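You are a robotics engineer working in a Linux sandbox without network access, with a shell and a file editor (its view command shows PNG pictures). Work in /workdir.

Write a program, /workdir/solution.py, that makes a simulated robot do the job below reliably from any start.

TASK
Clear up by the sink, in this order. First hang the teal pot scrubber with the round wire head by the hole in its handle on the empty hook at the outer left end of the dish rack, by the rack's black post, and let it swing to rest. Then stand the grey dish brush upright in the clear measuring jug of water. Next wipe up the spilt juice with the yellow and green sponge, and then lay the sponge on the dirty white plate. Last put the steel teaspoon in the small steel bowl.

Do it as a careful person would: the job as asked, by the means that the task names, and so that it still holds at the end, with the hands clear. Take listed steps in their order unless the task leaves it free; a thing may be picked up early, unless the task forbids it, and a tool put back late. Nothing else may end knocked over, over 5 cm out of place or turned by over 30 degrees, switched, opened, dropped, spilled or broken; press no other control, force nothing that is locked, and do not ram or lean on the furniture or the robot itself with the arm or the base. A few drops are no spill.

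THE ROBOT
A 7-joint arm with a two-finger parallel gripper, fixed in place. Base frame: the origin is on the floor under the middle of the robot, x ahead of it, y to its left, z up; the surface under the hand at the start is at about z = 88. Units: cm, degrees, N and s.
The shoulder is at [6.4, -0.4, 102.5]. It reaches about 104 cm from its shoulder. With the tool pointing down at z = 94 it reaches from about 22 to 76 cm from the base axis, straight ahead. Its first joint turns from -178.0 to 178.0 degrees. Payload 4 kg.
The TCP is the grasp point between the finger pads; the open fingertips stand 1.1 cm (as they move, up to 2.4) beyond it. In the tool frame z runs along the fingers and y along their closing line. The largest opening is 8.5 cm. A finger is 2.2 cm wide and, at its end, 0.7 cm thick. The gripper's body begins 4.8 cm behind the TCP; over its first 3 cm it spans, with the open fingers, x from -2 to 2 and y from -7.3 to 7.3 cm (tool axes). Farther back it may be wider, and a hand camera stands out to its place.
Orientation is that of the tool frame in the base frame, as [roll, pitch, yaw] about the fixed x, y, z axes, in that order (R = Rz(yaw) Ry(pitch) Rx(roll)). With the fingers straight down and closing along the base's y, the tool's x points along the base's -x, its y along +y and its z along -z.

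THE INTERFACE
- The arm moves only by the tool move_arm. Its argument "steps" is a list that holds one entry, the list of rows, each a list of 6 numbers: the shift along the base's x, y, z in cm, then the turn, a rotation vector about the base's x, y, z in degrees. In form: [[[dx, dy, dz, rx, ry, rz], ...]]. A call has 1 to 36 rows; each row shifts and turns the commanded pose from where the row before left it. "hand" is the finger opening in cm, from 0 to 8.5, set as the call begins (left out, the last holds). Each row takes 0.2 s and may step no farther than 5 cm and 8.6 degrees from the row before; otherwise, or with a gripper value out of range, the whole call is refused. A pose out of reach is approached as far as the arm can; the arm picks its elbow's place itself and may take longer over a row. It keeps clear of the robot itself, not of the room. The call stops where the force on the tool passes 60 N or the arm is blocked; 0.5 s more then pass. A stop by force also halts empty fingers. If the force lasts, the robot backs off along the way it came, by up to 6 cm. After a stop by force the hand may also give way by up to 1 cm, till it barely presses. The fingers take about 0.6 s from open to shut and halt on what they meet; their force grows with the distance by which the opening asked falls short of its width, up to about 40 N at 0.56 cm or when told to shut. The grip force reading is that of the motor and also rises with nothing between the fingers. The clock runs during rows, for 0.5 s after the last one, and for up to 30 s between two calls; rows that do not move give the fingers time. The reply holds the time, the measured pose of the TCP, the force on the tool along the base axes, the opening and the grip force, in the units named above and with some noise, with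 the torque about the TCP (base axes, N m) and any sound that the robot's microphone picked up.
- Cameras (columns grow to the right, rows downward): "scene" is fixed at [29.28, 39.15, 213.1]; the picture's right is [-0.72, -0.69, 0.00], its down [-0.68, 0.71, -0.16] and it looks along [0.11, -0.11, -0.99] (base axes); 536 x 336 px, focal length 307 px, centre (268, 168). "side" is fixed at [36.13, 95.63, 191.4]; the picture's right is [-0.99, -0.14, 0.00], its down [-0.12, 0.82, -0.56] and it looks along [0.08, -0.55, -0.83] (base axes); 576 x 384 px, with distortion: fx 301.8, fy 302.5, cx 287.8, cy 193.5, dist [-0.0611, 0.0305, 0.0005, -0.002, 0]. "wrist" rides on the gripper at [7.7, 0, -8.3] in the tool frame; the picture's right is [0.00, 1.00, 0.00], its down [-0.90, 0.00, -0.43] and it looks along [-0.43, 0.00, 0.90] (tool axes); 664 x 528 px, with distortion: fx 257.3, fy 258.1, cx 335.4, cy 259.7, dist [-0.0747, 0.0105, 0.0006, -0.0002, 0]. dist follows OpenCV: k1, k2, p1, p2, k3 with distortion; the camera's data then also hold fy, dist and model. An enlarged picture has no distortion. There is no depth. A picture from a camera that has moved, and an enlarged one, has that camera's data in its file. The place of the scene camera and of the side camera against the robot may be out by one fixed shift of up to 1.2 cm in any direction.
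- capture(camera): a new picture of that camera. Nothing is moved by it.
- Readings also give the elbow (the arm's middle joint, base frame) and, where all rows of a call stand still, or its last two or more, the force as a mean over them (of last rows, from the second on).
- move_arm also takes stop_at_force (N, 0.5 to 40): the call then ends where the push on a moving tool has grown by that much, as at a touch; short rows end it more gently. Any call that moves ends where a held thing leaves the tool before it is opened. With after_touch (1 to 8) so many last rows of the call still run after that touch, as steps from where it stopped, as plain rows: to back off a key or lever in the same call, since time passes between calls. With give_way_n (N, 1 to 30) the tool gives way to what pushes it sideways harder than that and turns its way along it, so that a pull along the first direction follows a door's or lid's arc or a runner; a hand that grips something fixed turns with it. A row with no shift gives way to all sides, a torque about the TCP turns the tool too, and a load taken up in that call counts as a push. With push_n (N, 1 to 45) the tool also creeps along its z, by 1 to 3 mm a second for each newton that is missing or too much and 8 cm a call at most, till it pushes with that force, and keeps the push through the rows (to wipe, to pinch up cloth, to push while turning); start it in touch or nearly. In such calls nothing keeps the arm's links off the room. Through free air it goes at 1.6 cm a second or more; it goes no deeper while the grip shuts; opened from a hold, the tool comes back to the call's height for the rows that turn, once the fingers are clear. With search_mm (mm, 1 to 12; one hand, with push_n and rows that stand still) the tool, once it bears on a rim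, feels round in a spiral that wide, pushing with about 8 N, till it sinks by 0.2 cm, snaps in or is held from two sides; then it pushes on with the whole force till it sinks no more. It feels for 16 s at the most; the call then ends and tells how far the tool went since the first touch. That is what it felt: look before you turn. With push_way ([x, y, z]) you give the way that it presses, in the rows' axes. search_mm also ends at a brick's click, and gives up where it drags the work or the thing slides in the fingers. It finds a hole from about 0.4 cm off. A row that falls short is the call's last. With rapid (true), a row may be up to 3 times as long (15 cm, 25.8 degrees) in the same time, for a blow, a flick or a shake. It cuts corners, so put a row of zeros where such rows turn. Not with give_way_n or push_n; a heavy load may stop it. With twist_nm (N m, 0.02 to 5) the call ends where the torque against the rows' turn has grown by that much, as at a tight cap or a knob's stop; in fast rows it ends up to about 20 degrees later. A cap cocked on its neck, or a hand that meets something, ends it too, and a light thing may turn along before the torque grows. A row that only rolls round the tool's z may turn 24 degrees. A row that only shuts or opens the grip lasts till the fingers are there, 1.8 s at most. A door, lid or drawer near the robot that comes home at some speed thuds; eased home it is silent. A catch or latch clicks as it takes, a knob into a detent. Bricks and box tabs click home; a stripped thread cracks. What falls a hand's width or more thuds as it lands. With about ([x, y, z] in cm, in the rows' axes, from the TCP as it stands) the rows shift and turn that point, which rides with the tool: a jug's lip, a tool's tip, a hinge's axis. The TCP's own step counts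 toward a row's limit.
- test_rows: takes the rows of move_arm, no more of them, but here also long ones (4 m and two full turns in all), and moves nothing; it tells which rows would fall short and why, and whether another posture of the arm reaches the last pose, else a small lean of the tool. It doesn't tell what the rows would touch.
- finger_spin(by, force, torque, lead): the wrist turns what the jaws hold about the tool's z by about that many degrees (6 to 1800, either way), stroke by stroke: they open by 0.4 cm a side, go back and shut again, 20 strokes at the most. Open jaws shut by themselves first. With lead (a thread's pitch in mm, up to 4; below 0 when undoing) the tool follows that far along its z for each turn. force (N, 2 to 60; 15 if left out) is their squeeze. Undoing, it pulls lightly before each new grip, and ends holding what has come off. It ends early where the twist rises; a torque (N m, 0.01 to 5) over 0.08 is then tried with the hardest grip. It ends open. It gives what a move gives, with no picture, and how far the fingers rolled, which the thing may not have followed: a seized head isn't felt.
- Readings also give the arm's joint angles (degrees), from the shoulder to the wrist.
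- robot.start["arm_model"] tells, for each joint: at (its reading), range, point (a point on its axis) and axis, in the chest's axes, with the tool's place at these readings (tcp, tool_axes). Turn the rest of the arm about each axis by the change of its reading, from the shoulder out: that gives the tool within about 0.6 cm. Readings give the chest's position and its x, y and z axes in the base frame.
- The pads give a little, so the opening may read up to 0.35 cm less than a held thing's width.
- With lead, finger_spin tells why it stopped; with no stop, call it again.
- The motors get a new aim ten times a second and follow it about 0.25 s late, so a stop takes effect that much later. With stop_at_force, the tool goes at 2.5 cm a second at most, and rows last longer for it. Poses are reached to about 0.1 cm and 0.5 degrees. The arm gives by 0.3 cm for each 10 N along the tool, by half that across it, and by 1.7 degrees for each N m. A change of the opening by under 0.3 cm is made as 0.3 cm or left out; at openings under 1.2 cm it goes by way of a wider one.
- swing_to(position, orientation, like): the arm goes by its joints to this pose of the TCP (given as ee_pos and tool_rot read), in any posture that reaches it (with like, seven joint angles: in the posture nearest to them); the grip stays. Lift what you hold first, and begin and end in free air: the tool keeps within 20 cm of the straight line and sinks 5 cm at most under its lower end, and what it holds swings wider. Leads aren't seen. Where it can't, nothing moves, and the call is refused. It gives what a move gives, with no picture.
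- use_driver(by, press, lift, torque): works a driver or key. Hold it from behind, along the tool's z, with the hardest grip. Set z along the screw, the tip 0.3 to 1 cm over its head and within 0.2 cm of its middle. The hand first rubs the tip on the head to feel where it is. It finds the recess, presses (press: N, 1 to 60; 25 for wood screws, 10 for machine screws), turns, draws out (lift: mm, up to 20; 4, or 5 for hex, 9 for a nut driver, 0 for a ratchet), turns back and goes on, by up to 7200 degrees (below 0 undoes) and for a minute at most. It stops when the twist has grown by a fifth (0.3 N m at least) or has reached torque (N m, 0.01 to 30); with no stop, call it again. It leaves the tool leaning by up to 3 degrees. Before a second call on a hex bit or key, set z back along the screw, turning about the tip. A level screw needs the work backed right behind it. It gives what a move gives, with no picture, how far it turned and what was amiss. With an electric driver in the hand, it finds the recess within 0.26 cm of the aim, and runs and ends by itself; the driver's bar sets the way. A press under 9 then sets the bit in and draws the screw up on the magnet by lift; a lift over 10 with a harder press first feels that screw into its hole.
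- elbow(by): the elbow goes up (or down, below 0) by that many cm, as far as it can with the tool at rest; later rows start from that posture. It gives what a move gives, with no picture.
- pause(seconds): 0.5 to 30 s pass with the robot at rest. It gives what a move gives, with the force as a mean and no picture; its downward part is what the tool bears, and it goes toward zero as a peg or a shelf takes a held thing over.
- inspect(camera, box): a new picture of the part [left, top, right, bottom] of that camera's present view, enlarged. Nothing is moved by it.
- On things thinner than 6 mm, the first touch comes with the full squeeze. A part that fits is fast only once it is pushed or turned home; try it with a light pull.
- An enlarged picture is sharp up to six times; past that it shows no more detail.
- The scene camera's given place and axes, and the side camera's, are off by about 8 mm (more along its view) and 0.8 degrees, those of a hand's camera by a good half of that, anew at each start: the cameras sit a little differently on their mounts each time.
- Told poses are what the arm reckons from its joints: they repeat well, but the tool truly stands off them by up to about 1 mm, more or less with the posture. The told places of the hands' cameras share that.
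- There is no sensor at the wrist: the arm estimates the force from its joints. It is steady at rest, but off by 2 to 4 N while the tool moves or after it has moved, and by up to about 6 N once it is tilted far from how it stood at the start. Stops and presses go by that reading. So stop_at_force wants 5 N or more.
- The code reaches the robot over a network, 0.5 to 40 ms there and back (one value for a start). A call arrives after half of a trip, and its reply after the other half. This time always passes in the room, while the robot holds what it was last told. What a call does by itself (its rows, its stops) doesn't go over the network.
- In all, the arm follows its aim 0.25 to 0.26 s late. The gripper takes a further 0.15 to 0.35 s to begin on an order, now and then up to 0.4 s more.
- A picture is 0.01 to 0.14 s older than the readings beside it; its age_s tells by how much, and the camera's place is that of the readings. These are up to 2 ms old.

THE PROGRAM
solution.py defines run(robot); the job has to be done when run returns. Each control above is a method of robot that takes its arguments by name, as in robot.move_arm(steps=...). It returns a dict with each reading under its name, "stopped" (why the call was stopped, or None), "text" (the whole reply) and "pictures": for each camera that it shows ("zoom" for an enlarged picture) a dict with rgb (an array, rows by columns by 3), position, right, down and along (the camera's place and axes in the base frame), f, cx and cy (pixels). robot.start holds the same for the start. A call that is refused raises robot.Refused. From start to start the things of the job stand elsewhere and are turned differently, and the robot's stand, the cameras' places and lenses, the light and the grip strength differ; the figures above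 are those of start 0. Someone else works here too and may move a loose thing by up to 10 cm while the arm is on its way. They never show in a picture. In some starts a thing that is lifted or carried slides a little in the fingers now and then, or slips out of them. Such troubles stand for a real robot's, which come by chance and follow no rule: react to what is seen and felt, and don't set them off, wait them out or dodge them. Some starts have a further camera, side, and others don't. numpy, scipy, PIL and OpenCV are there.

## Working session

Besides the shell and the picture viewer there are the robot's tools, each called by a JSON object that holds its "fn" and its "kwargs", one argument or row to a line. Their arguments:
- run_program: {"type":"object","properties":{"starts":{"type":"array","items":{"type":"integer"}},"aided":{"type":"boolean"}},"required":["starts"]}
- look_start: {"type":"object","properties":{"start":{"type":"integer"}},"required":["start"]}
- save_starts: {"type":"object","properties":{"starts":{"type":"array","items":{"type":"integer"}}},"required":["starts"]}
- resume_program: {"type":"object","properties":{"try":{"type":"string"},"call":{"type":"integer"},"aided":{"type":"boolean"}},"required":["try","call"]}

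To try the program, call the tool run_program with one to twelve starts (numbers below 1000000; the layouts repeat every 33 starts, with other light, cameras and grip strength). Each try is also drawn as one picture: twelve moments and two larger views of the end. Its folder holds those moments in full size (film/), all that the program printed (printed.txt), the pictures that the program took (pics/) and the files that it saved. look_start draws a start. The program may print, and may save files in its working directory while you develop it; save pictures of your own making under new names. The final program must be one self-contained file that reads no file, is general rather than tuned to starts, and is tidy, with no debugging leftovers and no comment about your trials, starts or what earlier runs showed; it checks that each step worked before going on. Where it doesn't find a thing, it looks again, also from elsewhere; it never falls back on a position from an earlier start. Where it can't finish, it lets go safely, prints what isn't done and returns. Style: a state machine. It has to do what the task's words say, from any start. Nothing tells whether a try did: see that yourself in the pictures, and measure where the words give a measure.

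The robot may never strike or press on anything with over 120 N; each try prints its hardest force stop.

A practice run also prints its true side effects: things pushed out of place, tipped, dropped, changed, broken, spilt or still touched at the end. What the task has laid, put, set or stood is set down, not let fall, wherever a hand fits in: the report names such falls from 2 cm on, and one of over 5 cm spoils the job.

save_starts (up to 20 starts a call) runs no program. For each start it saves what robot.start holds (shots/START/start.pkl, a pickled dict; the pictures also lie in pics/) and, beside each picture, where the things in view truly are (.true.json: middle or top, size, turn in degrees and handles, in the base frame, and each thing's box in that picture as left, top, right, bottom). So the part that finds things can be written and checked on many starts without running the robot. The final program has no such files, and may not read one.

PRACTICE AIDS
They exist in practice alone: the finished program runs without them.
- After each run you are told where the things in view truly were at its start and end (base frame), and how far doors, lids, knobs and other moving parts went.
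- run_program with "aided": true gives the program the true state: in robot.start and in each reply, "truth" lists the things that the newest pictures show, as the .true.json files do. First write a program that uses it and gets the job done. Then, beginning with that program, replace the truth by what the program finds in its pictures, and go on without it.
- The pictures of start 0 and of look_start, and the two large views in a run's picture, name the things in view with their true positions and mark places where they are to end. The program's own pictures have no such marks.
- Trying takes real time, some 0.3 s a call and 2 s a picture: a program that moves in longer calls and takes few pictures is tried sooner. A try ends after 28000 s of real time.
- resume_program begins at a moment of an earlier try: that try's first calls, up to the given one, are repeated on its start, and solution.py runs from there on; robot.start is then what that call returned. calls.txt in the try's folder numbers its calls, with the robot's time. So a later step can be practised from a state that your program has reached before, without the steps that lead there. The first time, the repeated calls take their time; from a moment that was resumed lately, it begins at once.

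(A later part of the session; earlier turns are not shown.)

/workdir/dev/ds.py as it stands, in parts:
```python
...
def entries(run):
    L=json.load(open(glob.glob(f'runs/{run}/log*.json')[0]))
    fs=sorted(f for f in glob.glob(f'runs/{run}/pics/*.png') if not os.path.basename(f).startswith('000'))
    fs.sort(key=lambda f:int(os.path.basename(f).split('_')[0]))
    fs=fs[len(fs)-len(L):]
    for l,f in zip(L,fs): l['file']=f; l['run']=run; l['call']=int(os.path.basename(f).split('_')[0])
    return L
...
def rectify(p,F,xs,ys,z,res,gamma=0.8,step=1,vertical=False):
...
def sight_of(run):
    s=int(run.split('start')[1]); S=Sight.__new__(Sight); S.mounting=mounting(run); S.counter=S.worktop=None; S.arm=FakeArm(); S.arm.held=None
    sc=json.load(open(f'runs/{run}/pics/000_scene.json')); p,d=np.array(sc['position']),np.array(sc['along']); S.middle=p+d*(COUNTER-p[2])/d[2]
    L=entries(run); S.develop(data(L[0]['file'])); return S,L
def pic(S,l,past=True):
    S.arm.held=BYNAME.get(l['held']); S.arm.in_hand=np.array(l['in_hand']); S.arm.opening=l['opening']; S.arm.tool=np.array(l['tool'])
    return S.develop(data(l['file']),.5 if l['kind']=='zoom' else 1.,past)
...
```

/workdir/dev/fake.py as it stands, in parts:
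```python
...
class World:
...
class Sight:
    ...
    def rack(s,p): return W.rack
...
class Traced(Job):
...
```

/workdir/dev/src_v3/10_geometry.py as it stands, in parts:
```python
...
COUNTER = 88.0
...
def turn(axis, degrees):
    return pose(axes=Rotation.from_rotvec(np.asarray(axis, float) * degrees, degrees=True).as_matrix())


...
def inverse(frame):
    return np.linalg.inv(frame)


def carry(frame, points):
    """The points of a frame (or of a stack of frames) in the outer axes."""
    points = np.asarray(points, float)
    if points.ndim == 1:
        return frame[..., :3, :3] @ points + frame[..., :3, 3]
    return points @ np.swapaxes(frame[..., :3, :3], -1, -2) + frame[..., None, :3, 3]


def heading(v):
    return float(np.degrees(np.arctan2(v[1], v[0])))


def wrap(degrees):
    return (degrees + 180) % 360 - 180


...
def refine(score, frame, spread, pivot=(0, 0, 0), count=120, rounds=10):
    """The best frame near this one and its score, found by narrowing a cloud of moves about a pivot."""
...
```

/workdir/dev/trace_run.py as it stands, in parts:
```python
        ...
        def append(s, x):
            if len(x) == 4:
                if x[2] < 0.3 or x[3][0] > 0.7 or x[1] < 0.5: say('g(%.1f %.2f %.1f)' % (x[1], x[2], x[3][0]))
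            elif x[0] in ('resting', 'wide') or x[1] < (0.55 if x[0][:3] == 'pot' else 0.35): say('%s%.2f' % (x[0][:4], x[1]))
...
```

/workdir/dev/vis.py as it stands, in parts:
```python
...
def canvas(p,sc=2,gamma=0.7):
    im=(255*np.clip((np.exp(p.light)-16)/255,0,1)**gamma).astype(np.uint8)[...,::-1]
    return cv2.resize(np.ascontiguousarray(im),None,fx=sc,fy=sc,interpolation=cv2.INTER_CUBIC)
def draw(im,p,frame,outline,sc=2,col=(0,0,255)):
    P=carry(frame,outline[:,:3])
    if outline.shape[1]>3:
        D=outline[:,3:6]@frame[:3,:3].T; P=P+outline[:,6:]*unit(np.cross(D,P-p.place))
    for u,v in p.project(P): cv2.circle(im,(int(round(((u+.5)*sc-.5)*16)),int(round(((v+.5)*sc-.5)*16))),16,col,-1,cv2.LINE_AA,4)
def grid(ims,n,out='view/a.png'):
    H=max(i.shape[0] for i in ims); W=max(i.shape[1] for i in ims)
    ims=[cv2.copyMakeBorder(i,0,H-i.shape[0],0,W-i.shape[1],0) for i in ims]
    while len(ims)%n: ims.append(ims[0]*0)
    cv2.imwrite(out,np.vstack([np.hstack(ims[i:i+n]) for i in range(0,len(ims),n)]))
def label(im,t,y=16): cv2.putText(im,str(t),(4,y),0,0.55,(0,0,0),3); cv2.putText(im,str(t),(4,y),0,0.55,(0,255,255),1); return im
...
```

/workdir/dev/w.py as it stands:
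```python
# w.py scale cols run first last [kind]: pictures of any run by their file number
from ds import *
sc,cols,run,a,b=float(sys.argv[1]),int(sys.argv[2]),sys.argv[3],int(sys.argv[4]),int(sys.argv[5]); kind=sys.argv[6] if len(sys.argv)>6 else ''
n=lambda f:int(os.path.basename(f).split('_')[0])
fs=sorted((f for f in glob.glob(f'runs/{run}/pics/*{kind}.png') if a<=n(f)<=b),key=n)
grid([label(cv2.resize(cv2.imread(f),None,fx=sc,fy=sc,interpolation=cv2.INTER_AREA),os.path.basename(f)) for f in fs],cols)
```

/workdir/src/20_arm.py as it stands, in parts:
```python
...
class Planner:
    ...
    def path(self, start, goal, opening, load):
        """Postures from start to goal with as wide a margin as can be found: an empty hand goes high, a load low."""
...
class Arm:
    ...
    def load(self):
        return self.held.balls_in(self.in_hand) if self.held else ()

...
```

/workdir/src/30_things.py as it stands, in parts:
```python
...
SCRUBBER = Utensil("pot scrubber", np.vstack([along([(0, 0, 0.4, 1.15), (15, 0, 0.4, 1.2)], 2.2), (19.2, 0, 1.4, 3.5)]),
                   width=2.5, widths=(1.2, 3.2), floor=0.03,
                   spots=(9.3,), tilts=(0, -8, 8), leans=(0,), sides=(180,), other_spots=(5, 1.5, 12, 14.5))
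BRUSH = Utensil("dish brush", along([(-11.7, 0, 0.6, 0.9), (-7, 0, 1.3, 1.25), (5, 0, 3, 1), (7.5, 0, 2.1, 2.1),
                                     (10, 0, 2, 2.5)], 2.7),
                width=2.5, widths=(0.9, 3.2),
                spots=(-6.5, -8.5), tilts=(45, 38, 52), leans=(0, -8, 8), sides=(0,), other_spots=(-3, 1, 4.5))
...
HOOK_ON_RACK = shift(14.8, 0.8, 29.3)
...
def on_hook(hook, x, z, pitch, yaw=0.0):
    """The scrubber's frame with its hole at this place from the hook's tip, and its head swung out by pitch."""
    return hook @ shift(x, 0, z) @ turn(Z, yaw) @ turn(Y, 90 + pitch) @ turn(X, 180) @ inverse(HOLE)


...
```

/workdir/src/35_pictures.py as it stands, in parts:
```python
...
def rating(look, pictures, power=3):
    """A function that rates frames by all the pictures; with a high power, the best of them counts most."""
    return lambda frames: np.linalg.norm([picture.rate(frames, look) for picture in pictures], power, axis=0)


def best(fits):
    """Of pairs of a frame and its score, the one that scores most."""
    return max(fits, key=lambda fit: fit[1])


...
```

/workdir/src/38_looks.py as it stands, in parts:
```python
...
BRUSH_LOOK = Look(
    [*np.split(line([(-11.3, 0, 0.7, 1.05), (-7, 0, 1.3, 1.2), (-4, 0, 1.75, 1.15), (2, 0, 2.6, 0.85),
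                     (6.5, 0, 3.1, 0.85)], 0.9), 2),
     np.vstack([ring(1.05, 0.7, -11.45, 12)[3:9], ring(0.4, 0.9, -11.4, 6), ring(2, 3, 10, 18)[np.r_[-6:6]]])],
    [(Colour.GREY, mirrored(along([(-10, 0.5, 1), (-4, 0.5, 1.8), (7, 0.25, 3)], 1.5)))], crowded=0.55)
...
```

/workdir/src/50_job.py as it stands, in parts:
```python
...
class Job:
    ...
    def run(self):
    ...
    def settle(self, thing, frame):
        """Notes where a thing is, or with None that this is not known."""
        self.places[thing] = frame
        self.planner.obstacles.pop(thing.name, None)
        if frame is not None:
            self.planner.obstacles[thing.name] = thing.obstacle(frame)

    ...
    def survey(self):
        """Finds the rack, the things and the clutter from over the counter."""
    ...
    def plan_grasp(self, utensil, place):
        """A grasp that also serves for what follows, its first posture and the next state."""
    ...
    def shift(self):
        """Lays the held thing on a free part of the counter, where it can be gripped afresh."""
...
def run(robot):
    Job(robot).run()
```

```bash
cd /workdir/dev; head -c 1500 ../runs/055_start125/printed.txt; python - <<'E'
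import json,sys
sys.path.insert(0,'/workdir/dev')
from ds import *
L=entries('055_start125')
for l in L[8:40]:
    t=l['known'].get('dish brush',{}); print(l['call'],l['kind'],l['stack'][1:4],t.get('centre'),t.get('yaw'),t.get('tilt'))
print(L[30]['known']['dish brush'])
E
cat v.py
```

```text
SURVEY@0 FIND_HOOK@13 PICK@25 DRAG@25 PICK@37 HANG@48 CHECK@65 PICK@73 DRAG@73 PICK@86 STOPPED@103(stopped in row 4: the held thing left the tool; the commande; [ 74. -60.  95.] [153. -42.  20.] q [ -47.   68.   12.   27.  134.  -48. -103.] f [-0. -2. -1.])
pick: the dish brush slipped out of the fingers
RECOVER@103 brush!0.9,-8 PICK@110 brush? brush!0.6,-9 brush? brush!0.6,-9 brush? brush!0.7,-9 brush? brush!0.7,-9
pick: the dish brush does not stay in one place
RECOVER@158 brush!0.9,-10 PICK@162 brush? brush!0.7,-9 brush? brush!1.5,-14 brush? brush!1.6,-12 brush? brush? brush!0.7,-9
pick: the dish brush does not stay in one place
RECOVER@218 brush!0.7,-7 PICK@223 brush? brush!0.6,176 brush? brush? brush!0.8,-7 brush? brush? brush!0.7,-9 brush? brush!0.6,-9
pick: the dish brush does not stay in one place
RECOVER@282 brush? brush!0.7,-9 PICK@295 brush? brush? brush!1.7,-13 brush? brush!0.7,-10 brush? brush!0.6,-9 brush? brush!0.6,-9
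pick: the dish brush does not stay in one place
RECOVER@349 brush!1.5,-14 PICK@355 brush? brush!1.8,-12 brush? brush!1.7,-12 brush? brush!0.7,-7 brush? brush!1.7,-13
pick: the dish brush does not stay in one place
RECOVER@395 brush!0.8,-7 PICK@401 brush? brush? brush!0.6,-9 brush? brush!0.7,-9 brush? brush!0.9,-10 brush? brush? brush? brush? brush!2.8,-8
pick: the dish brush does not stay in one place
RECOVER@470 brush!0.6,-9 PICK@476 brush? brush? brush? brush? brush? brush? brush? brush? brush? brush? brush? brush? brush!1.2,-9 brush? brush!0.9,57 wrist ['confirm', 'pick', 'g'] [68.7, -61.5, 90.0] -177.0 0
61 wrist ['held', 'check_hold', 'pick'] [68.7, -61.5, 90.0] -177.0 0
64 wrist ['held', 'check_hold', 'travel'] [68.7, -61.5, 90.0] -177.0 0
66 wrist ['held', 'check_hold', 'travel'] [68.7, -61.5, 90.0] -177.0 0
69 wrist ['held', 'check_hold', 'travel'] [68.7, -61.5, 90.0] -177.0 0
71 wrist ['held', 'check_hold', 'travel'] [68.7, -61.5, 90.0] -177.0 0
73 wrist ['held', 'check_hold', 'hang'] [68.7, -61.5, 90.0] -177.0 0
85 wrist ['hangs', 'check', 'g'] [68.7, -61.5, 90.0] -177.0 0
87 wrist ['hangs', 'check', 'g'] [68.7, -61.5, 90.0] -177.0 0
89 wrist ['hangs', 'check', 'g'] [68.7, -61.5, 90.0] -177.0 0
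91 wrist ['hangs', 'check', 'g'] [68.7, -61.5, 90.0] -177.0 0
100 wrist ['g', 'find', 'drag'] [68.7, -61.5, 90.0] -177.0 0
117 wrist ['g', 'find', 'pick'] [69.0, -61.5, 90.0] -177.0 4
120 wrist ['g', 'find', 'pick'] [69.0, -61.5, 90.0] -177.0 4
125 wrist ['confirm', 'pick', 'g'] [69.0, -61.5, 90.0] -177.0 4
134 wrist ['g', 'find', 'recover'] [69.0, -66.0, 89.3] -170.0 138
135 zoom ['g', 'find', 'recover'] [69.0, -66.0, 89.3] -170.0 138
136 zoom ['g', 'find', 'recover'] [69.0, -66.0, 89.3] -170.0 138
145 wrist ['g', 'find', 'pick'] [69.0, -66.0, 89.3] -170.0 138
146 zoom ['g', 'find', 'pick'] [69.0, -66.0, 89.3] -170.0 138
147 zoom ['g', 'find', 'pick'] [69.0, -66.0, 89.3] -170.0 138
152 wrist ['g', 'find', 'pick'] [69.0, -66.0, 89.3] -170.0 138
153 zoom ['g', 'find', 'pick'] [69.0, -66.0, 89.3] -170.0 138
158 wrist ['g', 'find', 'pick'] [69.0, -66.0, 89.3] -170.0 138
159 zoom ['g', 'find', 'pick'] [69.0, -66.0, 89.3] -170.0 138
160 zoom ['g', 'find', 'pick'] [69.0, -66.0, 89.3] -170.0 138
161 zoom ['g', 'find', 'pick'] [69.0, -66.0, 89.3] -170.0 138
164 wrist ['g', 'find', 'pick'] [69.0, -66.0, 89.3] -170.0 138
165 zoom ['g', 'find', 'pick'] [69.0, -66.0, 89.3] -170.0 138
170 wrist ['g', 'find', 'pick'] [69.0, -66.0, 89.3] -170.0 138
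171 zoom ['g', 'find', 'pick'] [69.0, -66.0, 89.3] -170.0 138
172 zoom ['g', 'find', 'pick'] [69.0, -66.0, 89.3] -170.0 138
{'name': 'dish brush', 'centre': [69.0, -66.0, 89.3], 'size': [25.0, 5.0, 3.9], 'yaw': -170.0, 'tilt': 138, 'foot_top_z': [84.9, 93.7], 'handles': [[75.5, -65.3, 89.1]]}
# v.py scale cols run:call[-call] ...   pictures by the number of the robot call
from ds import *
ims=[]
def bycall(run):
    L=entries(run); C=[int(x.split()[0]) for x in open(f'runs/{run}/calls.txt') if x.split()[-1] in('capture','inspect')]
    for l,c in zip(L,C): l['n']=c
    return L
if __name__=='__main__':
  for a in sys.argv[3:]:
    r,c=a.split(':'); run=r if '_' in r else sorted(glob.glob(f'runs/*_start{r}'))[-1][5:]; c=[int(x) for x in c.split('-')]
    for l in bycall(run):
        if c[0]<=l['n']<=c[-1]:
            im=cv2.imread(l['file']); im=cv2.resize(im,None,fx=float(sys.argv[1]),fy=float(sys.argv[1]),interpolation=cv2.INTER_AREA)
            ims.append(label(im,f"{run[9:]}:{l['n']} {'<'.join(x for x in l['stack'][:3] if x not in('g','held'))}"))
  grid(ims,int(sys.argv[2]))
```

```bash
cd /workdir/dev; python w.py 0.75 3 055_start125 125 153
```

```text
(no output)
```

View /workdir/view/a.png

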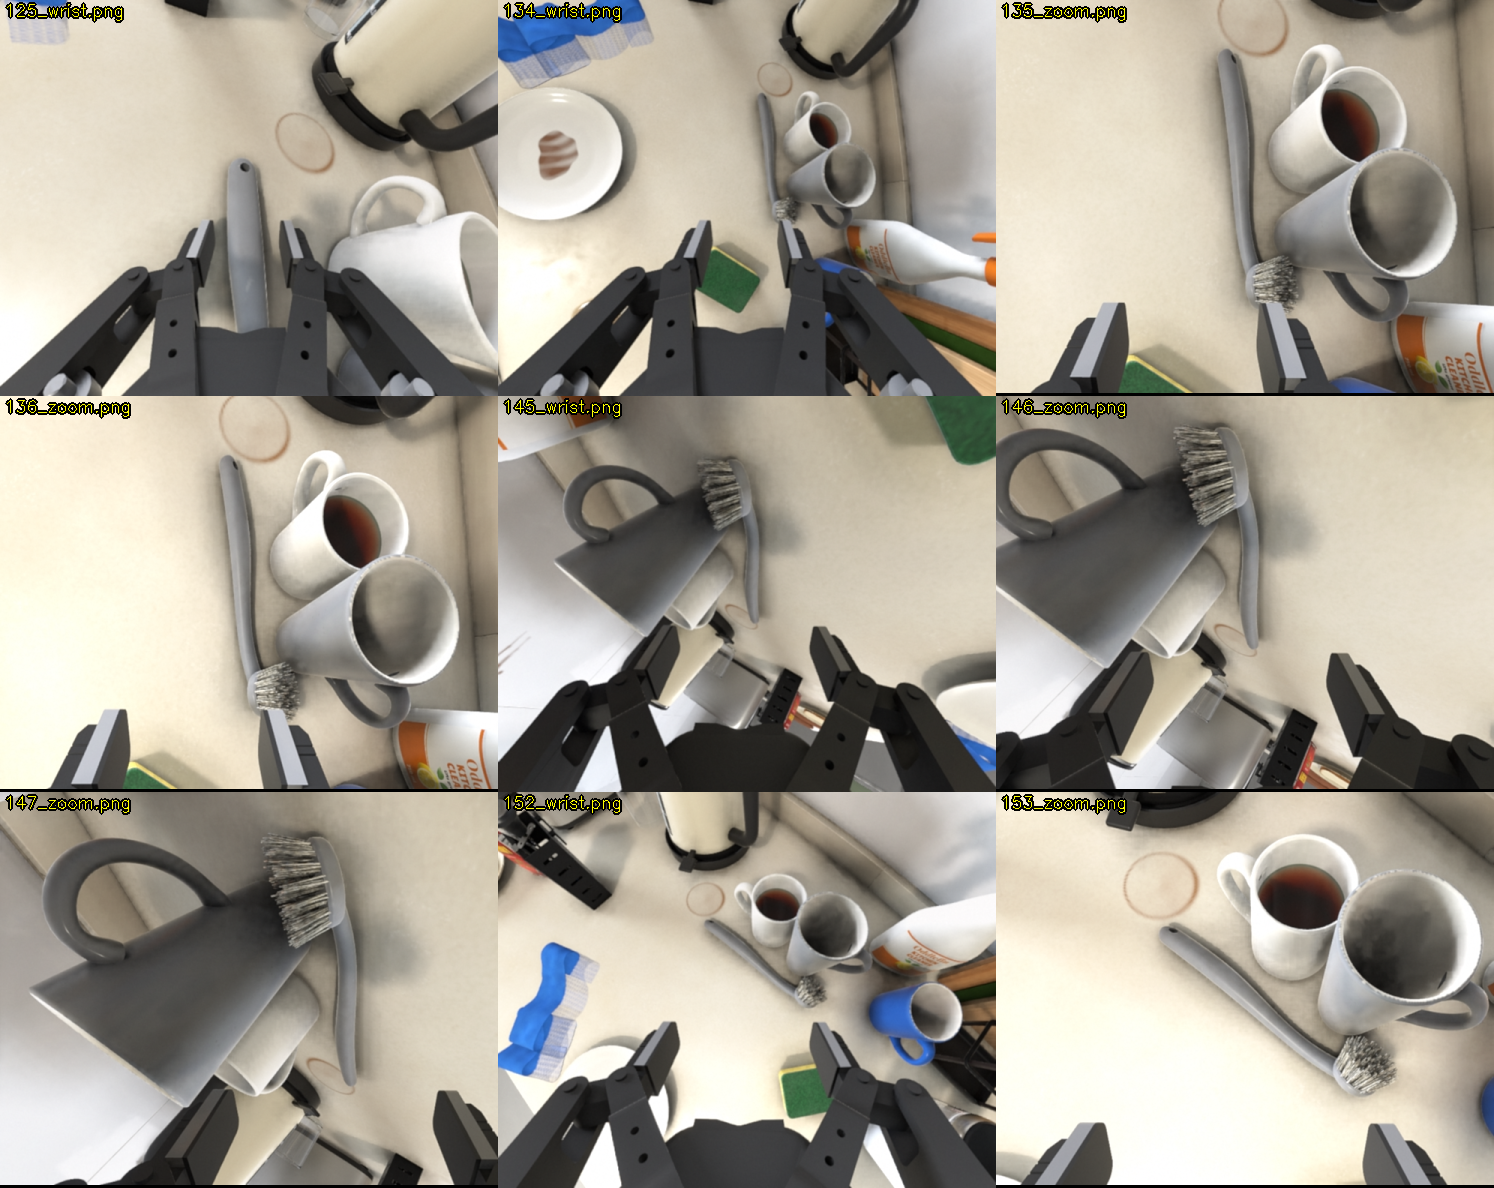

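```bash
cd /workdir; for f in runs/0[34-5]*/printed.txt; do d=$(dirname $f); n=${d##*start}; s=$(grep -c "slipped out" $f); if [ $s -gt 0 ]; then echo "$d layout $((n%33)) $(grep "slipped out" $f | tr '\n' ';' | cut -c1-150)"; fi; done; echo; for f in runs/0[34-5]*/printed.txt; do d=$(dirname $f); n=${d##*start}; l=$((n%33)); case $l in 1|4|6|21|26) echo "$d L$l $(grep -o 'SHIFT@[0-9]*\|dish brush slipped' $f | tr '\n' ' ')";; esac; done
```

```text
runs/030_start45 layout 12 pick: the pot scrubber slipped out of the fingers;pick: the pot scrubber slipped out of the fingers;
runs/030_start58 layout 25 pick: the dish brush slipped out of the fingers;
runs/030_start63 layout 30 hang: the pot scrubber slipped out of the fingers;
runs/030_start95 layout 29 pick: the teaspoon slipped out of the fingers;
runs/032_start34 layout 1 hang: the pot scrubber slipped out of the fingers;pick: the pot scrubber slipped out of the fingers;shift: the dish brush slipped out of the fingers;l
runs/032_start53 layout 20 pick: the pot scrubber slipped out of the fingers;hang: the pot scrubber slipped out of the fingers;
runs/036_start112 layout 13 pick: the dish brush slipped out of the fingers;
runs/036_start113 layout 14 shift: the pot scrubber slipped out of the fingers;pick: the dish brush slipped out of the fingers;
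runs/036_start117 layout 18 pick: the teaspoon slipped out of the fingers;
runs/036_start119 layout 20 pick: the dish brush slipped out of the fingers;
runs/037_start125 layout 26 pick: the dish brush slipped out of the fingers;
runs/037_start132 layout 0 pick: the dish brush slipped out of the fingers;
runs/043_start126 layout 27 hang: the pot scrubber slipped out of the fingers;
runs/044_start126 layout 27 recover: the pot scrubber slipped out of the fingers;
runs/045_start126 layout 27 recover: the pot scrubber slipped out of the fingers;pick: the pot scrubber slipped out of the fingers;pick: the dish brush slipped out of the fingers
runs/046_start126 layout 27 survey: the pot scrubber slipped out of the fingers;
runs/047_start136 layout 4 pick: the pot scrubber slipped out of the fingers;
runs/047_start137 layout 5 hang: the pot scrubber slipped out of the fingers;pick: the teaspoon slipped out of the fingers;
runs/047_start142 layout 10 stand: the dish brush slipped out of the fingers;pick: the teaspoon slipped out of the fingers;pick: the teaspoon slipped out of the fingers;
runs/047_start143 layout 11 pick: the dish brush slipped out of the fingers;
runs/047_start145 layout 13 put: the teaspoon slipped out of the fingers;
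runs/048_start153 layout 21 pick: the teaspoon slipped out of the fingers;
runs/048_start158 layout 26 shift: the dish brush slipped out of the fingers;
runs/055_start125 layout 26 pick: the dish brush slipped out of the fingers;pick: the dish brush slipped out of the fingers;

runs/032_start34 L1 SHIFT@110 dish brush slipped 
runs/033_start100 L1 
runs/033_start103 L4 
runs/033_start105 L6 
runs/034_start105 L6 SHIFT@99 
runs/035_start105 L6 
runs/036_start120 L21 SHIFT@73 
runs/037_start125 L26 dish brush slipped 
runs/037_start133 L1 
runs/047_start136 L4 
runs/047_start138 L6 SHIFT@73 
runs/048_start153 L21 
runs/048_start158 L26 dish brush slipped 
runs/051_start158 L26 
runs/052_start158 L26 
runs/053_start158 L26 
runs/054_start125 L26 SHIFT@105 
runs/054_start133 L1 
runs/055_start125 L26 dish brush slipped dish brush slipped 
runs/055_start133 L1 
```

```bash
cd /workdir/dev; export OMP_NUM_THREADS=1 OPENBLAS_NUM_THREADS=1; cat > t63.py <<'E'
import fake
from fake import *
for n in eval(sys.argv[1]):
    W=World(n,'none',0); fake.W=W; W.P0=dict(W.P); W.job=job=Traced(W); job.survey(); job.hook=W.rack@HOOK_ON_RACK
    job.left=job.left[1:]
    job.settle(SCRUBBER,on_hook(job.hook,1.3,-1.25,0))
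    P=W.P[BRUSH]; job.settle(BRUSH,None)
    g,q,st=job.plan_grasp(BRUSH,P)
    r=P[:2,3]-job.arm.kinematics.shoulder[:2]
    print(n,st.name,'spot %.1f z %.1f tilt %.0f lean %.0f side %.0f'%(g[0,3],g[2,3],np.degrees(np.arctan2(g[0,2],np.hypot(g[1,2],g[2,2]))),np.degrees(np.arctan2(g[1,2],-g[2,2])),np.sign(g[0,0])),'dist %.0f ang %.0f'%(np.linalg.norm(r),wrap(heading(P[:3,0])-heading(r))))
E
python t63.py "range(33)"
```

```text
0 STAND spot -7.6 z 2.8 tilt 38 lean 0 side 1 dist 74 ang -39
1 SHIFT spot -3.6 z 2.8 tilt 30 lean 0 side 1 dist 79 ang 48
2 STAND spot -10.1 z 2.7 tilt 45 lean 0 side 1 dist 77 ang -37
3 STAND spot -7.6 z 2.8 tilt 38 lean 0 side 1 dist 70 ang -36
4 SHIFT spot -3.0 z 2.6 tilt 0 lean 0 side 1 dist 68 ang 69
5 STAND spot -7.6 z 2.8 tilt 38 lean 0 side 1 dist 77 ang -37
6 SHIFT spot 1.4 z 3.2 tilt -30 lean 10 side -1 dist 82 ang -132
7 STAND spot -7.6 z 2.8 tilt 38 lean 0 side 1 dist 67 ang -32
8 STAND spot -7.6 z 2.8 tilt 38 lean 0 side 1 dist 73 ang -39
9 STAND spot -7.6 z 2.8 tilt 38 lean 0 side 1 dist 80 ang -45
10 STAND spot -7.6 z 2.8 tilt 38 lean 0 side 1 dist 78 ang 64
11 STAND spot -7.6 z 2.8 tilt 38 lean 0 side 1 dist 72 ang -35
12 STAND spot -9.8 z 2.8 tilt 38 lean 0 side 1 dist 70 ang -36
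13 STAND spot -9.8 z 2.8 tilt 38 lean 0 side 1 dist 68 ang -33
14 STAND spot -7.6 z 2.8 tilt 38 lean 0 side 1 dist 68 ang -33
15 STAND spot -7.6 z 2.8 tilt 38 lean 0 side 1 dist 70 ang -36
16 STAND spot -7.6 z 2.8 tilt 38 lean 0 side 1 dist 73 ang -39
17 STAND spot -7.6 z 2.8 tilt 38 lean 0 side 1 dist 74 ang -39
18 STAND spot -7.6 z 2.8 tilt 38 lean 0 side 1 dist 74 ang -39
19 STAND spot -7.6 z 2.8 tilt 38 lean 0 side 1 dist 82 ang 42
20 STAND spot -7.6 z 2.8 tilt 38 lean 0 side 1 dist 74 ang -38
21 SHIFT spot -5.7 z 2.8 tilt -30 lean 0 side -1 dist 78 ang -158
22 STAND spot -7.6 z 2.8 tilt 38 lean 0 side 1 dist 74 ang -39
23 STAND spot -7.6 z 2.8 tilt 38 lean 0 side 1 dist 73 ang -39
24 STAND spot -7.6 z 2.8 tilt 38 lean 0 side 1 dist 84 ang 39
25 STAND spot -7.6 z 2.8 tilt 38 lean 0 side 1 dist 56 ang -23
26 SHIFT spot -4.4 z 3.4 tilt -45 lean 20 side -1 dist 88 ang -133
27 STAND spot -7.6 z 2.8 tilt 38 lean 0 side 1 dist 71 ang -36
28 STAND spot -7.8 z 3.1 tilt 38 lean -8 side 1 dist 76 ang -34
29 STAND spot -7.6 z 2.8 tilt 38 lean 0 side 1 dist 66 ang 27
30 STAND spot -7.6 z 2.8 tilt 38 lean 0 side 1 dist 67 ang -33
31 STAND spot -7.6 z 2.8 tilt 38 lean 0 side 1 dist 77 ang -37
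32 STAND spot -7.6 z 2.8 tilt 38 lean 0 side 1 dist 77 ang -37
```

```bash
cd /workdir/dev; python - <<'E'
import json,glob,collections
for f in sorted(glob.glob('/workdir/runs/*/log*.json')):
    L=json.load(open(f)); out=[]
    for i,l in enumerate(L):
        for n in ('dish brush','pot scrubber','teaspoon'):
            t=l.get('truth',{}).get(n)
            if t and t['centre'][2]<90.6 and not l.get('held') and 12<(t.get('tilt') or 0):
                k=(n.split()[-1],t['tilt'],t['centre'][2])
                if k not in out: out.append(k)
    if out: print(f.split('/')[3],out)
E
cat tipped.json | head -c 600
```

```text
017_start0 [('scrubber', 91, 89.4), ('teaspoon', 18, 88.7), ('teaspoon', 176, 88.8)]
017_start4 [('scrubber', 91, 89.4)]
017_start6 [('scrubber', 91, 89.4), ('teaspoon', 13, 88.7)]
018_start11 [('scrubber', 91, 89.4)]
018_start15 [('scrubber', 91, 89.4)]
018_start18 [('scrubber', 91, 89.4)]
018_start19 [('scrubber', 91, 89.4)]
018_start2 [('scrubber', 91, 89.4), ('teaspoon', 18, 88.7)]
018_start20 [('scrubber', 91, 89.4)]
018_start24 [('scrubber', 91, 89.4)]
018_start26 [('scrubber', 91, 89.4), ('brush', 165, 89.2), ('teaspoon', 18, 88.7)]
018_start29 [('scrubber', 91, 89.4)]
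018_start31 [('scrubber', 91, 89.4)]
018_start7 [('scrubber', 91, 89.4)]
018_start9 [('scrubber', 91, 89.4), ('teaspoon', 18, 88.7)]
023_start0 [('scrubber', 91, 89.4), ('teaspoon', 176, 88.8)]
023_start1 [('scrubber', 91, 89.4)]
023_start3 [('scrubber', 91, 89.4)]
025_start10 [('scrubber', 91, 89.4)]
025_start12 [('scrubber', 91, 89.4)]
025_start13 [('scrubber', 91, 89.4)]
025_start14 [('scrubber', 91, 89.4)]
025_start3 [('scrubber', 91, 89.4)]
025_start5 [('scrubber', 91, 89.4)]
026_start13 [('scrubber', 91, 89.4)]
026_start21 [('scrubber', 91, 89.4)]
026_start5 [('scrubber', 91, 89.4)]
027_start13 [('scrubber', 91, 89.4)]
027_start21 [('scrubber', 91, 89.4)]
027_start5 [('scrubber', 91, 89.4)]
028_start13 [('scrubber', 91, 89.4)]
028_start22 [('scrubber', 91, 89.4), ('teaspoon', 18, 88.7)]
028_start23 [('scrubber', 91, 89.4)]
028_start25 [('scrubber', 91, 89.4)]
028_start27 [('scrubber', 91, 89.4)]
028_start28 [('scrubber', 91, 89.4)]
028_start30 [('scrubber', 91, 89.4)]
028_start32 [('scrubber', 91, 89.4)]
028_start5 [('scrubber', 91, 89.4)]
029_start12 [('scrubber', 91, 89.4)]
029_start18 [('scrubber', 91, 89.4)]
029_start25 [('scrubber', 91, 89.4)]
029_start29 [('scrubber', 91, 89.4)]
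029_start30 [('scrubber', 91, 89.4)]
029_start45 [('scrubber', 91, 89.4)]
029_start51 [('scrubber', 91, 89.4)]
029_start58 [('scrubber', 91, 89.4)]
029_start62 [('scrubber', 91, 89.4)]
029_start63 [('scrubber', 91, 89.4)]
029_start91 [('scrubber', 91, 89.4)]
029_start95 [('scrubber', 91, 89.4)]
030_start25 [('scrubber', 91, 89.4)]
030_start29 [('scrubber', 91, 89.4)]
030_start45 [('scrubber', 91, 89.4)]
030_start58 [('scrubber', 91, 89.4), ('teaspoon', 18, 88.7)]
030_start63 [('scrubber', 91, 89.4)]
030_start95 [('scrubber', 91, 89.4)]
032_start34 [('scrubber', 91, 89.4), ('teaspoon', 13, 88.7)]
032_start53 [('scrubber', 91, 89.4), ('scrubber', 97, 88.8)]
034_start104 [('scrubber', 91, 89.4)]
034_start105 [('scrubber', 91, 89.4)]
034_start107 [('scrubber', 91, 89.4)]
036_start112 [('scrubber', 91, 89.4)]
036_start113 [('scrubber', 91, 89.4)]
036_start114 [('scrubber', 91, 89.4)]
036_start115 [('scrubber', 91, 89.4)]
036_start116 [('scrubber', 91, 89.4)]
036_start117 [('scrubber', 91, 89.4)]
036_start118 [('scrubber', 91, 89.4)]
036_start119 [('scrubber', 91, 89.4)]
036_start120 [('scrubber', 91, 89.4)]
036_start121 [('scrubber', 91, 89.4)]
036_start122 [('scrubber', 91, 89.4)]
036_start123 [('scrubber', 91, 89.4)]
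038_start126 [('scrubber', 91, 89.4)]
043_start126 [('scrubber', 91, 89.4)]
044_start126 [('scrubber', 91, 89.4)]
045_start126 [('scrubber', 97, 88.8)]
046_start126 [('scrubber', 97, 88.8)]
047_start136 [('scrubber', 91, 89.4)]
047_start137 [('scrubber', 91, 89.4), ('teaspoon', 18, 88.7)]
047_start138 [('scrubber', 91, 89.4)]
047_start139 [('scrubber', 91, 89.4)]
047_start140 [('scrubber', 91, 89.4)]
047_start141 [('scrubber', 91, 89.4)]
047_start142 [('scrubber', 91, 89.4), ('brush', 138, 89.3), ('teaspoon', 18, 88.7)]
047_start143 [('scrubber', 91, 89.4)]
047_start144 [('scrubber', 91, 89.4), ('scrubber', 90, 89.5)]
047_start145 [('scrubber', 91, 89.4), ('teaspoon', 18, 88.7)]
047_start146 [('scrubber', 91, 89.4)]
047_start147 [('scrubber', 91, 89.4)]
049_start148 [('scrubber', 91, 89.4)]
054_start125 [('scrubber', 91, 89.4), ('teaspoon', 18, 88.7)]
054_start133 [('scrubber', 91, 89.4), ('teaspoon', 18, 88.7)]
055_start125 [('scrubber', 91, 89.4), ('brush', 138, 89.3)]
055_start133 [('scrubber', 91, 89.4), ('teaspoon', 18, 88.7)]
["runs/048_start158/pics/707_wrist.png", "runs/048_start158/pics/714_wrist.png", "runs/048_start158/pics/723_wrist.png", "runs/048_start158/pics/727_wrist.png", "runs/048_start158/pics/733_wrist.png", "runs/048_start158/pics/737_wrist.png", "runs/048_start158/pics/741_wrist.png", "runs/048_start158/pics/745_wrist.png", "runs/048_start158/pics/748_wrist.png", "runs/048_start158/pics/778_wrist.png", "runs/048_start158/pics/786_wrist.png", "runs/048_start158/pics/794_wrist.png", "runs/048_start158/pics/799_wrist.png", "runs/048_start158/pics/831_wrist.png", "runs/048_start158/pics/856_wrist.png",
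```

```bash
cd /workdir/dev; export OMP_NUM_THREADS=1 OPENBLAS_NUM_THREADS=1; sed -n 12,60p vis.py; sed -n 40,80p ds.py; cat replay.py
```

```text
    im=(255*np.clip((np.exp(p.light)-16)/255,0,1)**gamma).astype(np.uint8)[...,::-1]
    return cv2.resize(np.ascontiguousarray(im),None,fx=sc,fy=sc,interpolation=cv2.INTER_CUBIC)
def draw(im,p,frame,outline,sc=2,col=(0,0,255)):
    P=carry(frame,outline[:,:3])
    if outline.shape[1]>3:
        D=outline[:,3:6]@frame[:3,:3].T; P=P+outline[:,6:]*unit(np.cross(D,P-p.place))
    for u,v in p.project(P): cv2.circle(im,(int(round(((u+.5)*sc-.5)*16)),int(round(((v+.5)*sc-.5)*16))),16,col,-1,cv2.LINE_AA,4)
def grid(ims,n,out='view/a.png'):
    H=max(i.shape[0] for i in ims); W=max(i.shape[1] for i in ims)
    ims=[cv2.copyMakeBorder(i,0,H-i.shape[0],0,W-i.shape[1],0) for i in ims]
    while len(ims)%n: ims.append(ims[0]*0)
    cv2.imwrite(out,np.vstack([np.hstack(ims[i:i+n]) for i in range(0,len(ims),n)]))
def label(im,t,y=16): cv2.putText(im,str(t),(4,y),0,0.55,(0,0,0),3); cv2.putText(im,str(t),(4,y),0,0.55,(0,255,255),1); return im
def shifts(rows):
    F=np.tile(np.eye(4),(len(rows),1,1)); F[:,:3,3]=rows[:,:3]; return F
        u=int((a-xs[0])/res)
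        if a%step==0:
            cv2.putText(im,str(a),(u-5,10),0,.35,(0,0,255))
            for b in range(int(ys[0]),int(ys[1])+1):
                if b%step==0: v=int((ys[1]-b)/res); cv2.circle(im,(u,v),1,(0,0,255),-1); cv2.putText(im,str(b),(0,v+3),0,.35,(0,0,255))
    return im
np.set_printoptions(precision=2,suppress=True,linewidth=200)
import time
THINGS=dict(scrubber=SCRUBBER,brush=BRUSH,sponge=SPONGE,spoon=SPOON,jug=JUG,plate=PLATE,bowl=BOWL)
BYNAME={t.name:t for t in THINGS.values()}
class FakeArm:
    opening=8.5
    load=property(lambda s: s.held.balls_in(s.in_hand) if s.held else ())
def sight_of(run):
    s=int(run.split('start')[1]); S=Sight.__new__(Sight); S.mounting=mounting(run); S.counter=S.worktop=None; S.arm=FakeArm(); S.arm.held=None
    sc=json.load(open(f'runs/{run}/pics/000_scene.json')); p,d=np.array(sc['position']),np.array(sc['along']); S.middle=p+d*(COUNTER-p[2])/d[2]
    L=entries(run); S.develop(data(L[0]['file'])); return S,L
def pic(S,l,past=True):
    S.arm.held=BYNAME.get(l['held']); S.arm.in_hand=np.array(l['in_hand']); S.arm.opening=l['opening']; S.arm.tool=np.array(l['tool'])
    return S.develop(data(l['file']),.5 if l['kind']=='zoom' else 1.,past)
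def err(F,T,sym=360):
    if T is None or F is None: return None
    d=inverse(T)@F; a=(heading(d[:3,0])+sym/2)%sym-sym/2 if sym else 0
    return np.r_[d[:2,3],a]
SYM={SPONGE:180,PLATE:0,BOWL:0}
UT={'hang':SCRUBBER,'stan':BRUSH,'wipe':SPONGE,'lay ':SPONGE,'put ':SPOON}; VE={'stan':JUG,'lay ':PLATE,'put ':BOWL}
# replay.py run : the job on the recorded pictures of a run, with a kinematic arm, until they run out
from ds import *
class Replay:
    class Refused(Exception): pass
    def __init__(s,run,widths={}):
        n=int(run.split('start')[1]); s.start=pickle.load(open(f'shots/{n}/start.pkl','rb')); s.k=Kinematics(s.start)
        s.start['pictures']['wrist']=data(f'runs/{run}/pics/000_wrist')
        s.files=sorted((f for f in glob.glob(f'runs/{run}/pics/*.png') if not os.path.basename(f).startswith('000_')),key=lambda f:int(os.path.basename(f).split('_')[0]))
        s.q=np.radians(s.start['joint angles']); s.w=8.5; s.calls=0
    tool=property(lambda s:s.k.forward(s.q[None])[0][0])
    def rd(s,stopped=None):
        F=s.tool; s.calls+=1
        return {'ee_pos':F[:3,3],'tool_rot':Rotation.from_matrix(F[:3,:3]).as_euler('xyz',degrees=True),'joint angles':np.degrees(s.q),'grip_width':s.w,'finger_force':30,'stopped':stopped,'clock':0}
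    def pause(s,seconds): return s.rd()
    def move_arm(s,steps,hand=None,stop_at_force=None):
        u=s.job.step.utensil
        if hand is not None: s.w=u.width-.1 if hand==0 else hand
        F=s.tool
        for r in steps[0]:
            F=pose(F[:3,3]+r[:3],Rotation.from_rotvec(r[3:],degrees=True).as_matrix()@F[:3,:3]); s.q=s.k.track(F[None],s.q[None])[0][0]
        return s.rd('as much as was asked' if stop_at_force==5 else None)
    def swing_to(s,position,orientation,like): s.q=np.radians(like); return s.rd()
    def nxt(s,kind):
        if not s.files: raise Over
        f=s.files.pop(0); d=data(f); s.calls+=1
        T=pose(d['position'],np.column_stack([d['right'],d['down'],d['along']]))@inverse(CAMERA)
        print(s.calls,os.path.basename(f),kind,np.round(apart(T,s.tool),1))
        return {'pictures':{kind:d}}
    def capture(s,camera): return s.nxt('wrist')
    def inspect(s,camera,box): return s.nxt('zoom')
def replay(run,states):
    R=Replay(run); R.job=job=Job(R)
    for st in states: print(st,getattr(job,st)())
    return job
```

```bash
cd /workdir/dev; export OMP_NUM_THREADS=1 OPENBLAS_NUM_THREADS=1; cat > t64.py <<'E'
from ds import *
def fitset(run,pred,maxn=14):
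    S,L=sight_of(run); L=[l for l in L if pred(l) and not l['held'] and l['kind']=='zoom' or pred(l) and not l['held'] and run[:3]!='055'][:maxn]
    ps=[pic(S,l) for l in L]; t=L[0]['truth']['dish brush']; print(run,len(ps),t)
    F=shift(*t['centre'][:2],COUNTER)@turn(Z,t['yaw'])
    look=replace(BRUSH_LOOK,flat=False); out=[]
    for roll in (-138,138,180):
        G=F@shift(0,0,1.3)@turn(X,roll)@shift(0,0,-2)
        G,s=refine(rating(look,ps,1),G,(.7,.7,.5,6,4,5),look.middle,500,20)
        ends=carry(G,[(-11.7,0,.6),(-7,0,1.3),(-4,0,1.75),(2,0,2.6),(6.5,0,3.1),(10,0,3),(10,0,0)])
        print(roll,round(s/len(ps),2),'tilt %.0f'%np.degrees(np.arccos(G[2,2])),'z',ends[:,2]-COUNTER,Rotation.from_matrix((inverse(F)@G)[:3,:3]).as_euler('xyz',degrees=True),(inverse(F)@G)[:3,3]); out.append((G,s))
    G=best(out)[0]; ims=[]
    for p in ps[:12:2]:
        im=canvas(p,1.5 if p.clear.shape[1]<500 else 0.75); sc=im.shape[1]/p.clear.shape[1]
        for o in look.outlines: draw(im,p,G,o,sc)
        ims.append(im)
    return ims
ims=fitset('055_start125',lambda l:l['truth'].get('dish brush',{}).get('tilt')==138)
ims+=fitset('047_start142',lambda l:l['truth'].get('dish brush',{}).get('tilt')==138)
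grid(ims,3)
E
python t64.py
```

```text
055_start125 14 {'name': 'dish brush', 'centre': [69.0, -66.0, 89.3], 'size': [25.0, 5.0, 3.9], 'yaw': -170.0, 'tilt': 138, 'foot_top_z': [84.9, 93.7], 'handles': [[75.5, -65.3, 89.1]]}
-138 0.47 tilt 65 z [-0.32 -0.15 -0.03  0.17  0.26  0.14 -1.12] [-65.36   1.44 -14.81] [-2.18 -1.87 -0.86]
138 0.55 tilt 122 z [-2.83 -2.06 -1.57 -0.57  0.26  1.15  2.73] [122.73 -13.98  -9.02] [-1.44  2.42  0.31]
180 0.53 tilt 120 z [-0.1  -0.61 -0.94 -1.57 -1.98 -2.04 -0.54] [120.19   1.95  -0.28] [-0.18  2.55 -0.2 ]
047_start142 3 {'name': 'dish brush', 'centre': [53.5, 68.9, 89.3], 'size': [25.0, 5.0, 3.9], 'yaw': 103.0, 'tilt': 138, 'foot_top_z': [84.9, 93.7], 'handles': [[54.6, 62.4, 89.1]]}
-138 0.5 tilt 141 z [ 1.8   1.08  0.61 -0.28 -0.84 -0.9   1.42] [-140.59    2.22  -10.3 ] [-0.47 -1.23  1.81]
138 0.52 tilt 140 z [ 1.86  0.8   0.12 -1.2  -2.09 -2.4  -0.11] [140.19   6.43  -1.24] [-0.19  1.64  1.01]
180 0.51 tilt 171 z [ 1.98  0.96  0.31 -0.94 -1.74 -1.88  1.08] [-171.96    3.94   -6.98] [-0.26 -0.15  1.77]
```

View /workdir/view/a.png

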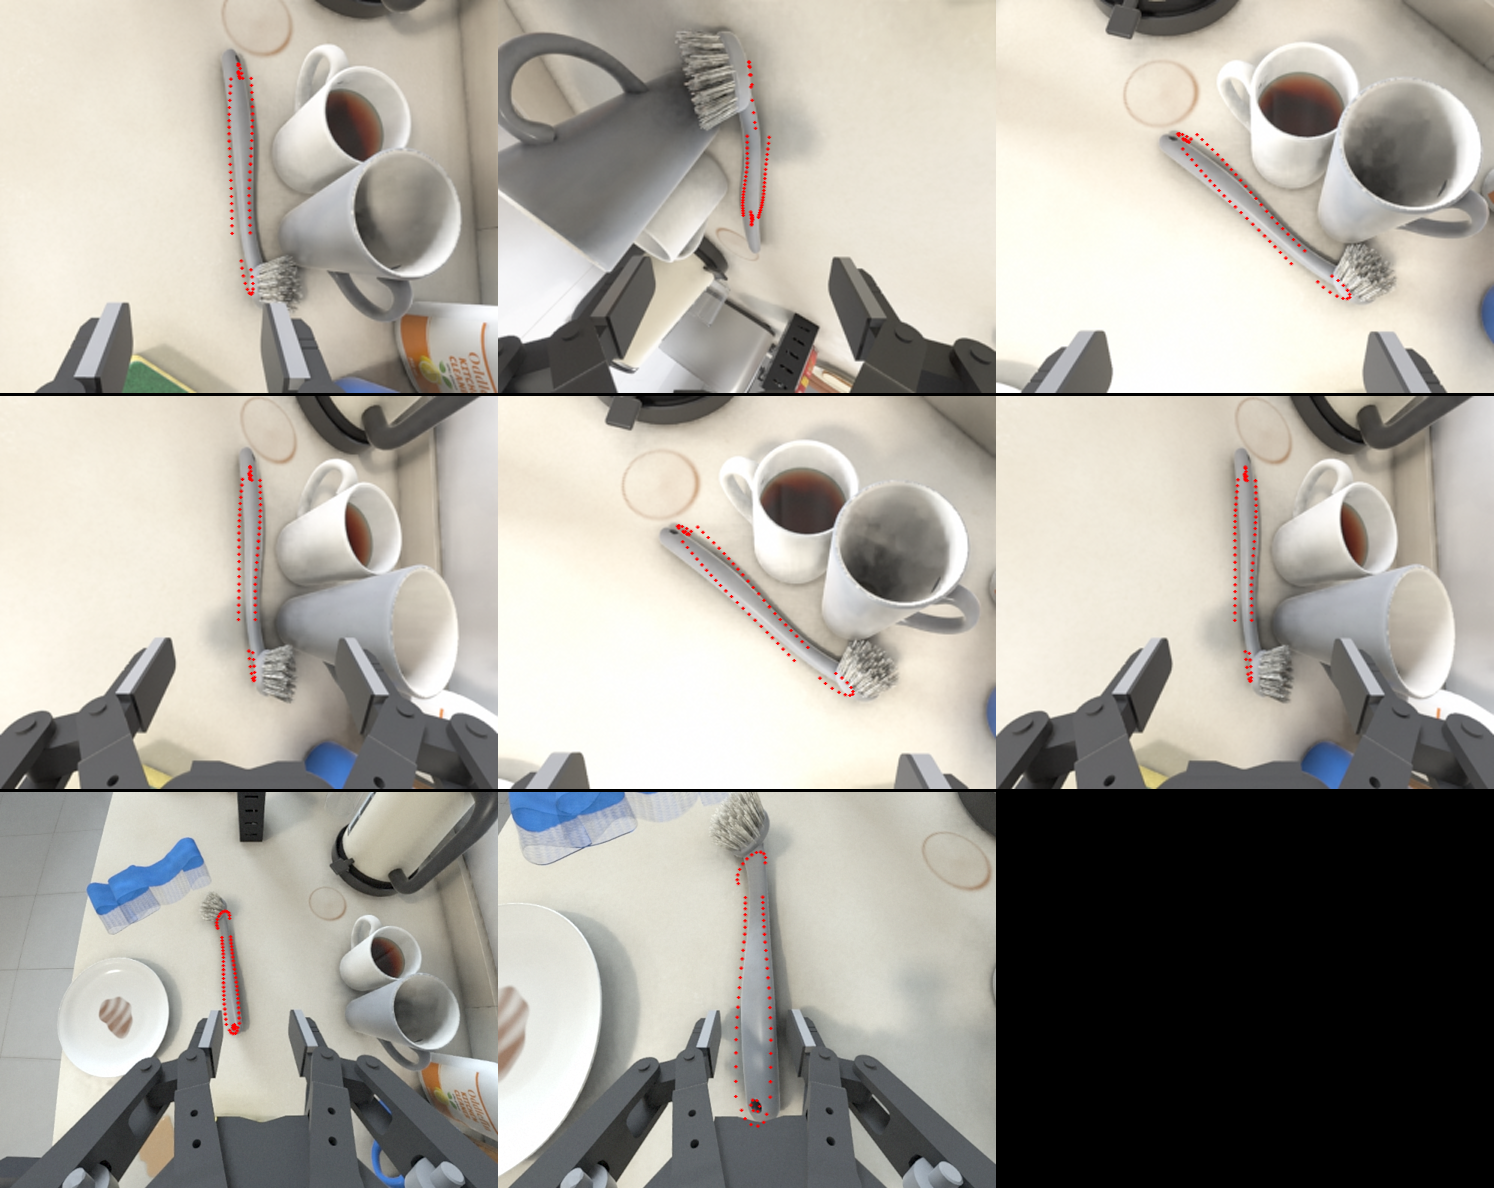

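```bash
cd /workdir/dev; export OMP_NUM_THREADS=1 OPENBLAS_NUM_THREADS=1; cat > t65.py <<'E'
from ds import *
ims=[]
for run,calls in (('055_start125',(135,146,153,165)),('047_start142',None)):
    S,L=sight_of(run); L=[l for l in L if l['truth'].get('dish brush',{}).get('tilt')==138 and not l['held'] and (calls is None or l['call'] in calls)]
    for l in L:
        t=l['truth']['dish brush']; p=pic(S,l); d=np.subtract(t['centre'],t['handles'][0])
        F=shift(*t['centre'][:2],COUNTER)@turn(Z,t['yaw'])
        print(l['call'],carry(inverse(F),p.place),carry(inverse(F),t['handles'][0]))
        ims.append(label(rectify(p,F,(-15,15),(-4.5,4.5),1.1,0.025,step=2),l['call'],30))
grid(ims[:4],1); grid(ims[4:],1,'view/b.png')
E
python t65.py
```

```text
135 [  6.56 -13.68  33.62] [-6.52  0.44  1.1 ]
146 [ 16.17 -10.13  14.15] [-6.52  0.44  1.1 ]
153 [ 4.29 -9.03 33.53] [-6.52  0.44  1.1 ]
165 [  5.62 -10.59  39.23] [-6.52  0.44  1.1 ]
105 [-11.26  -1.73  33.51] [-6.58  0.39  1.1 ]
109 [-13.28   2.02  22.36] [-6.58  0.39  1.1 ]
114 [-6.98  1.15 14.42] [-6.58  0.39  1.1 ]
```

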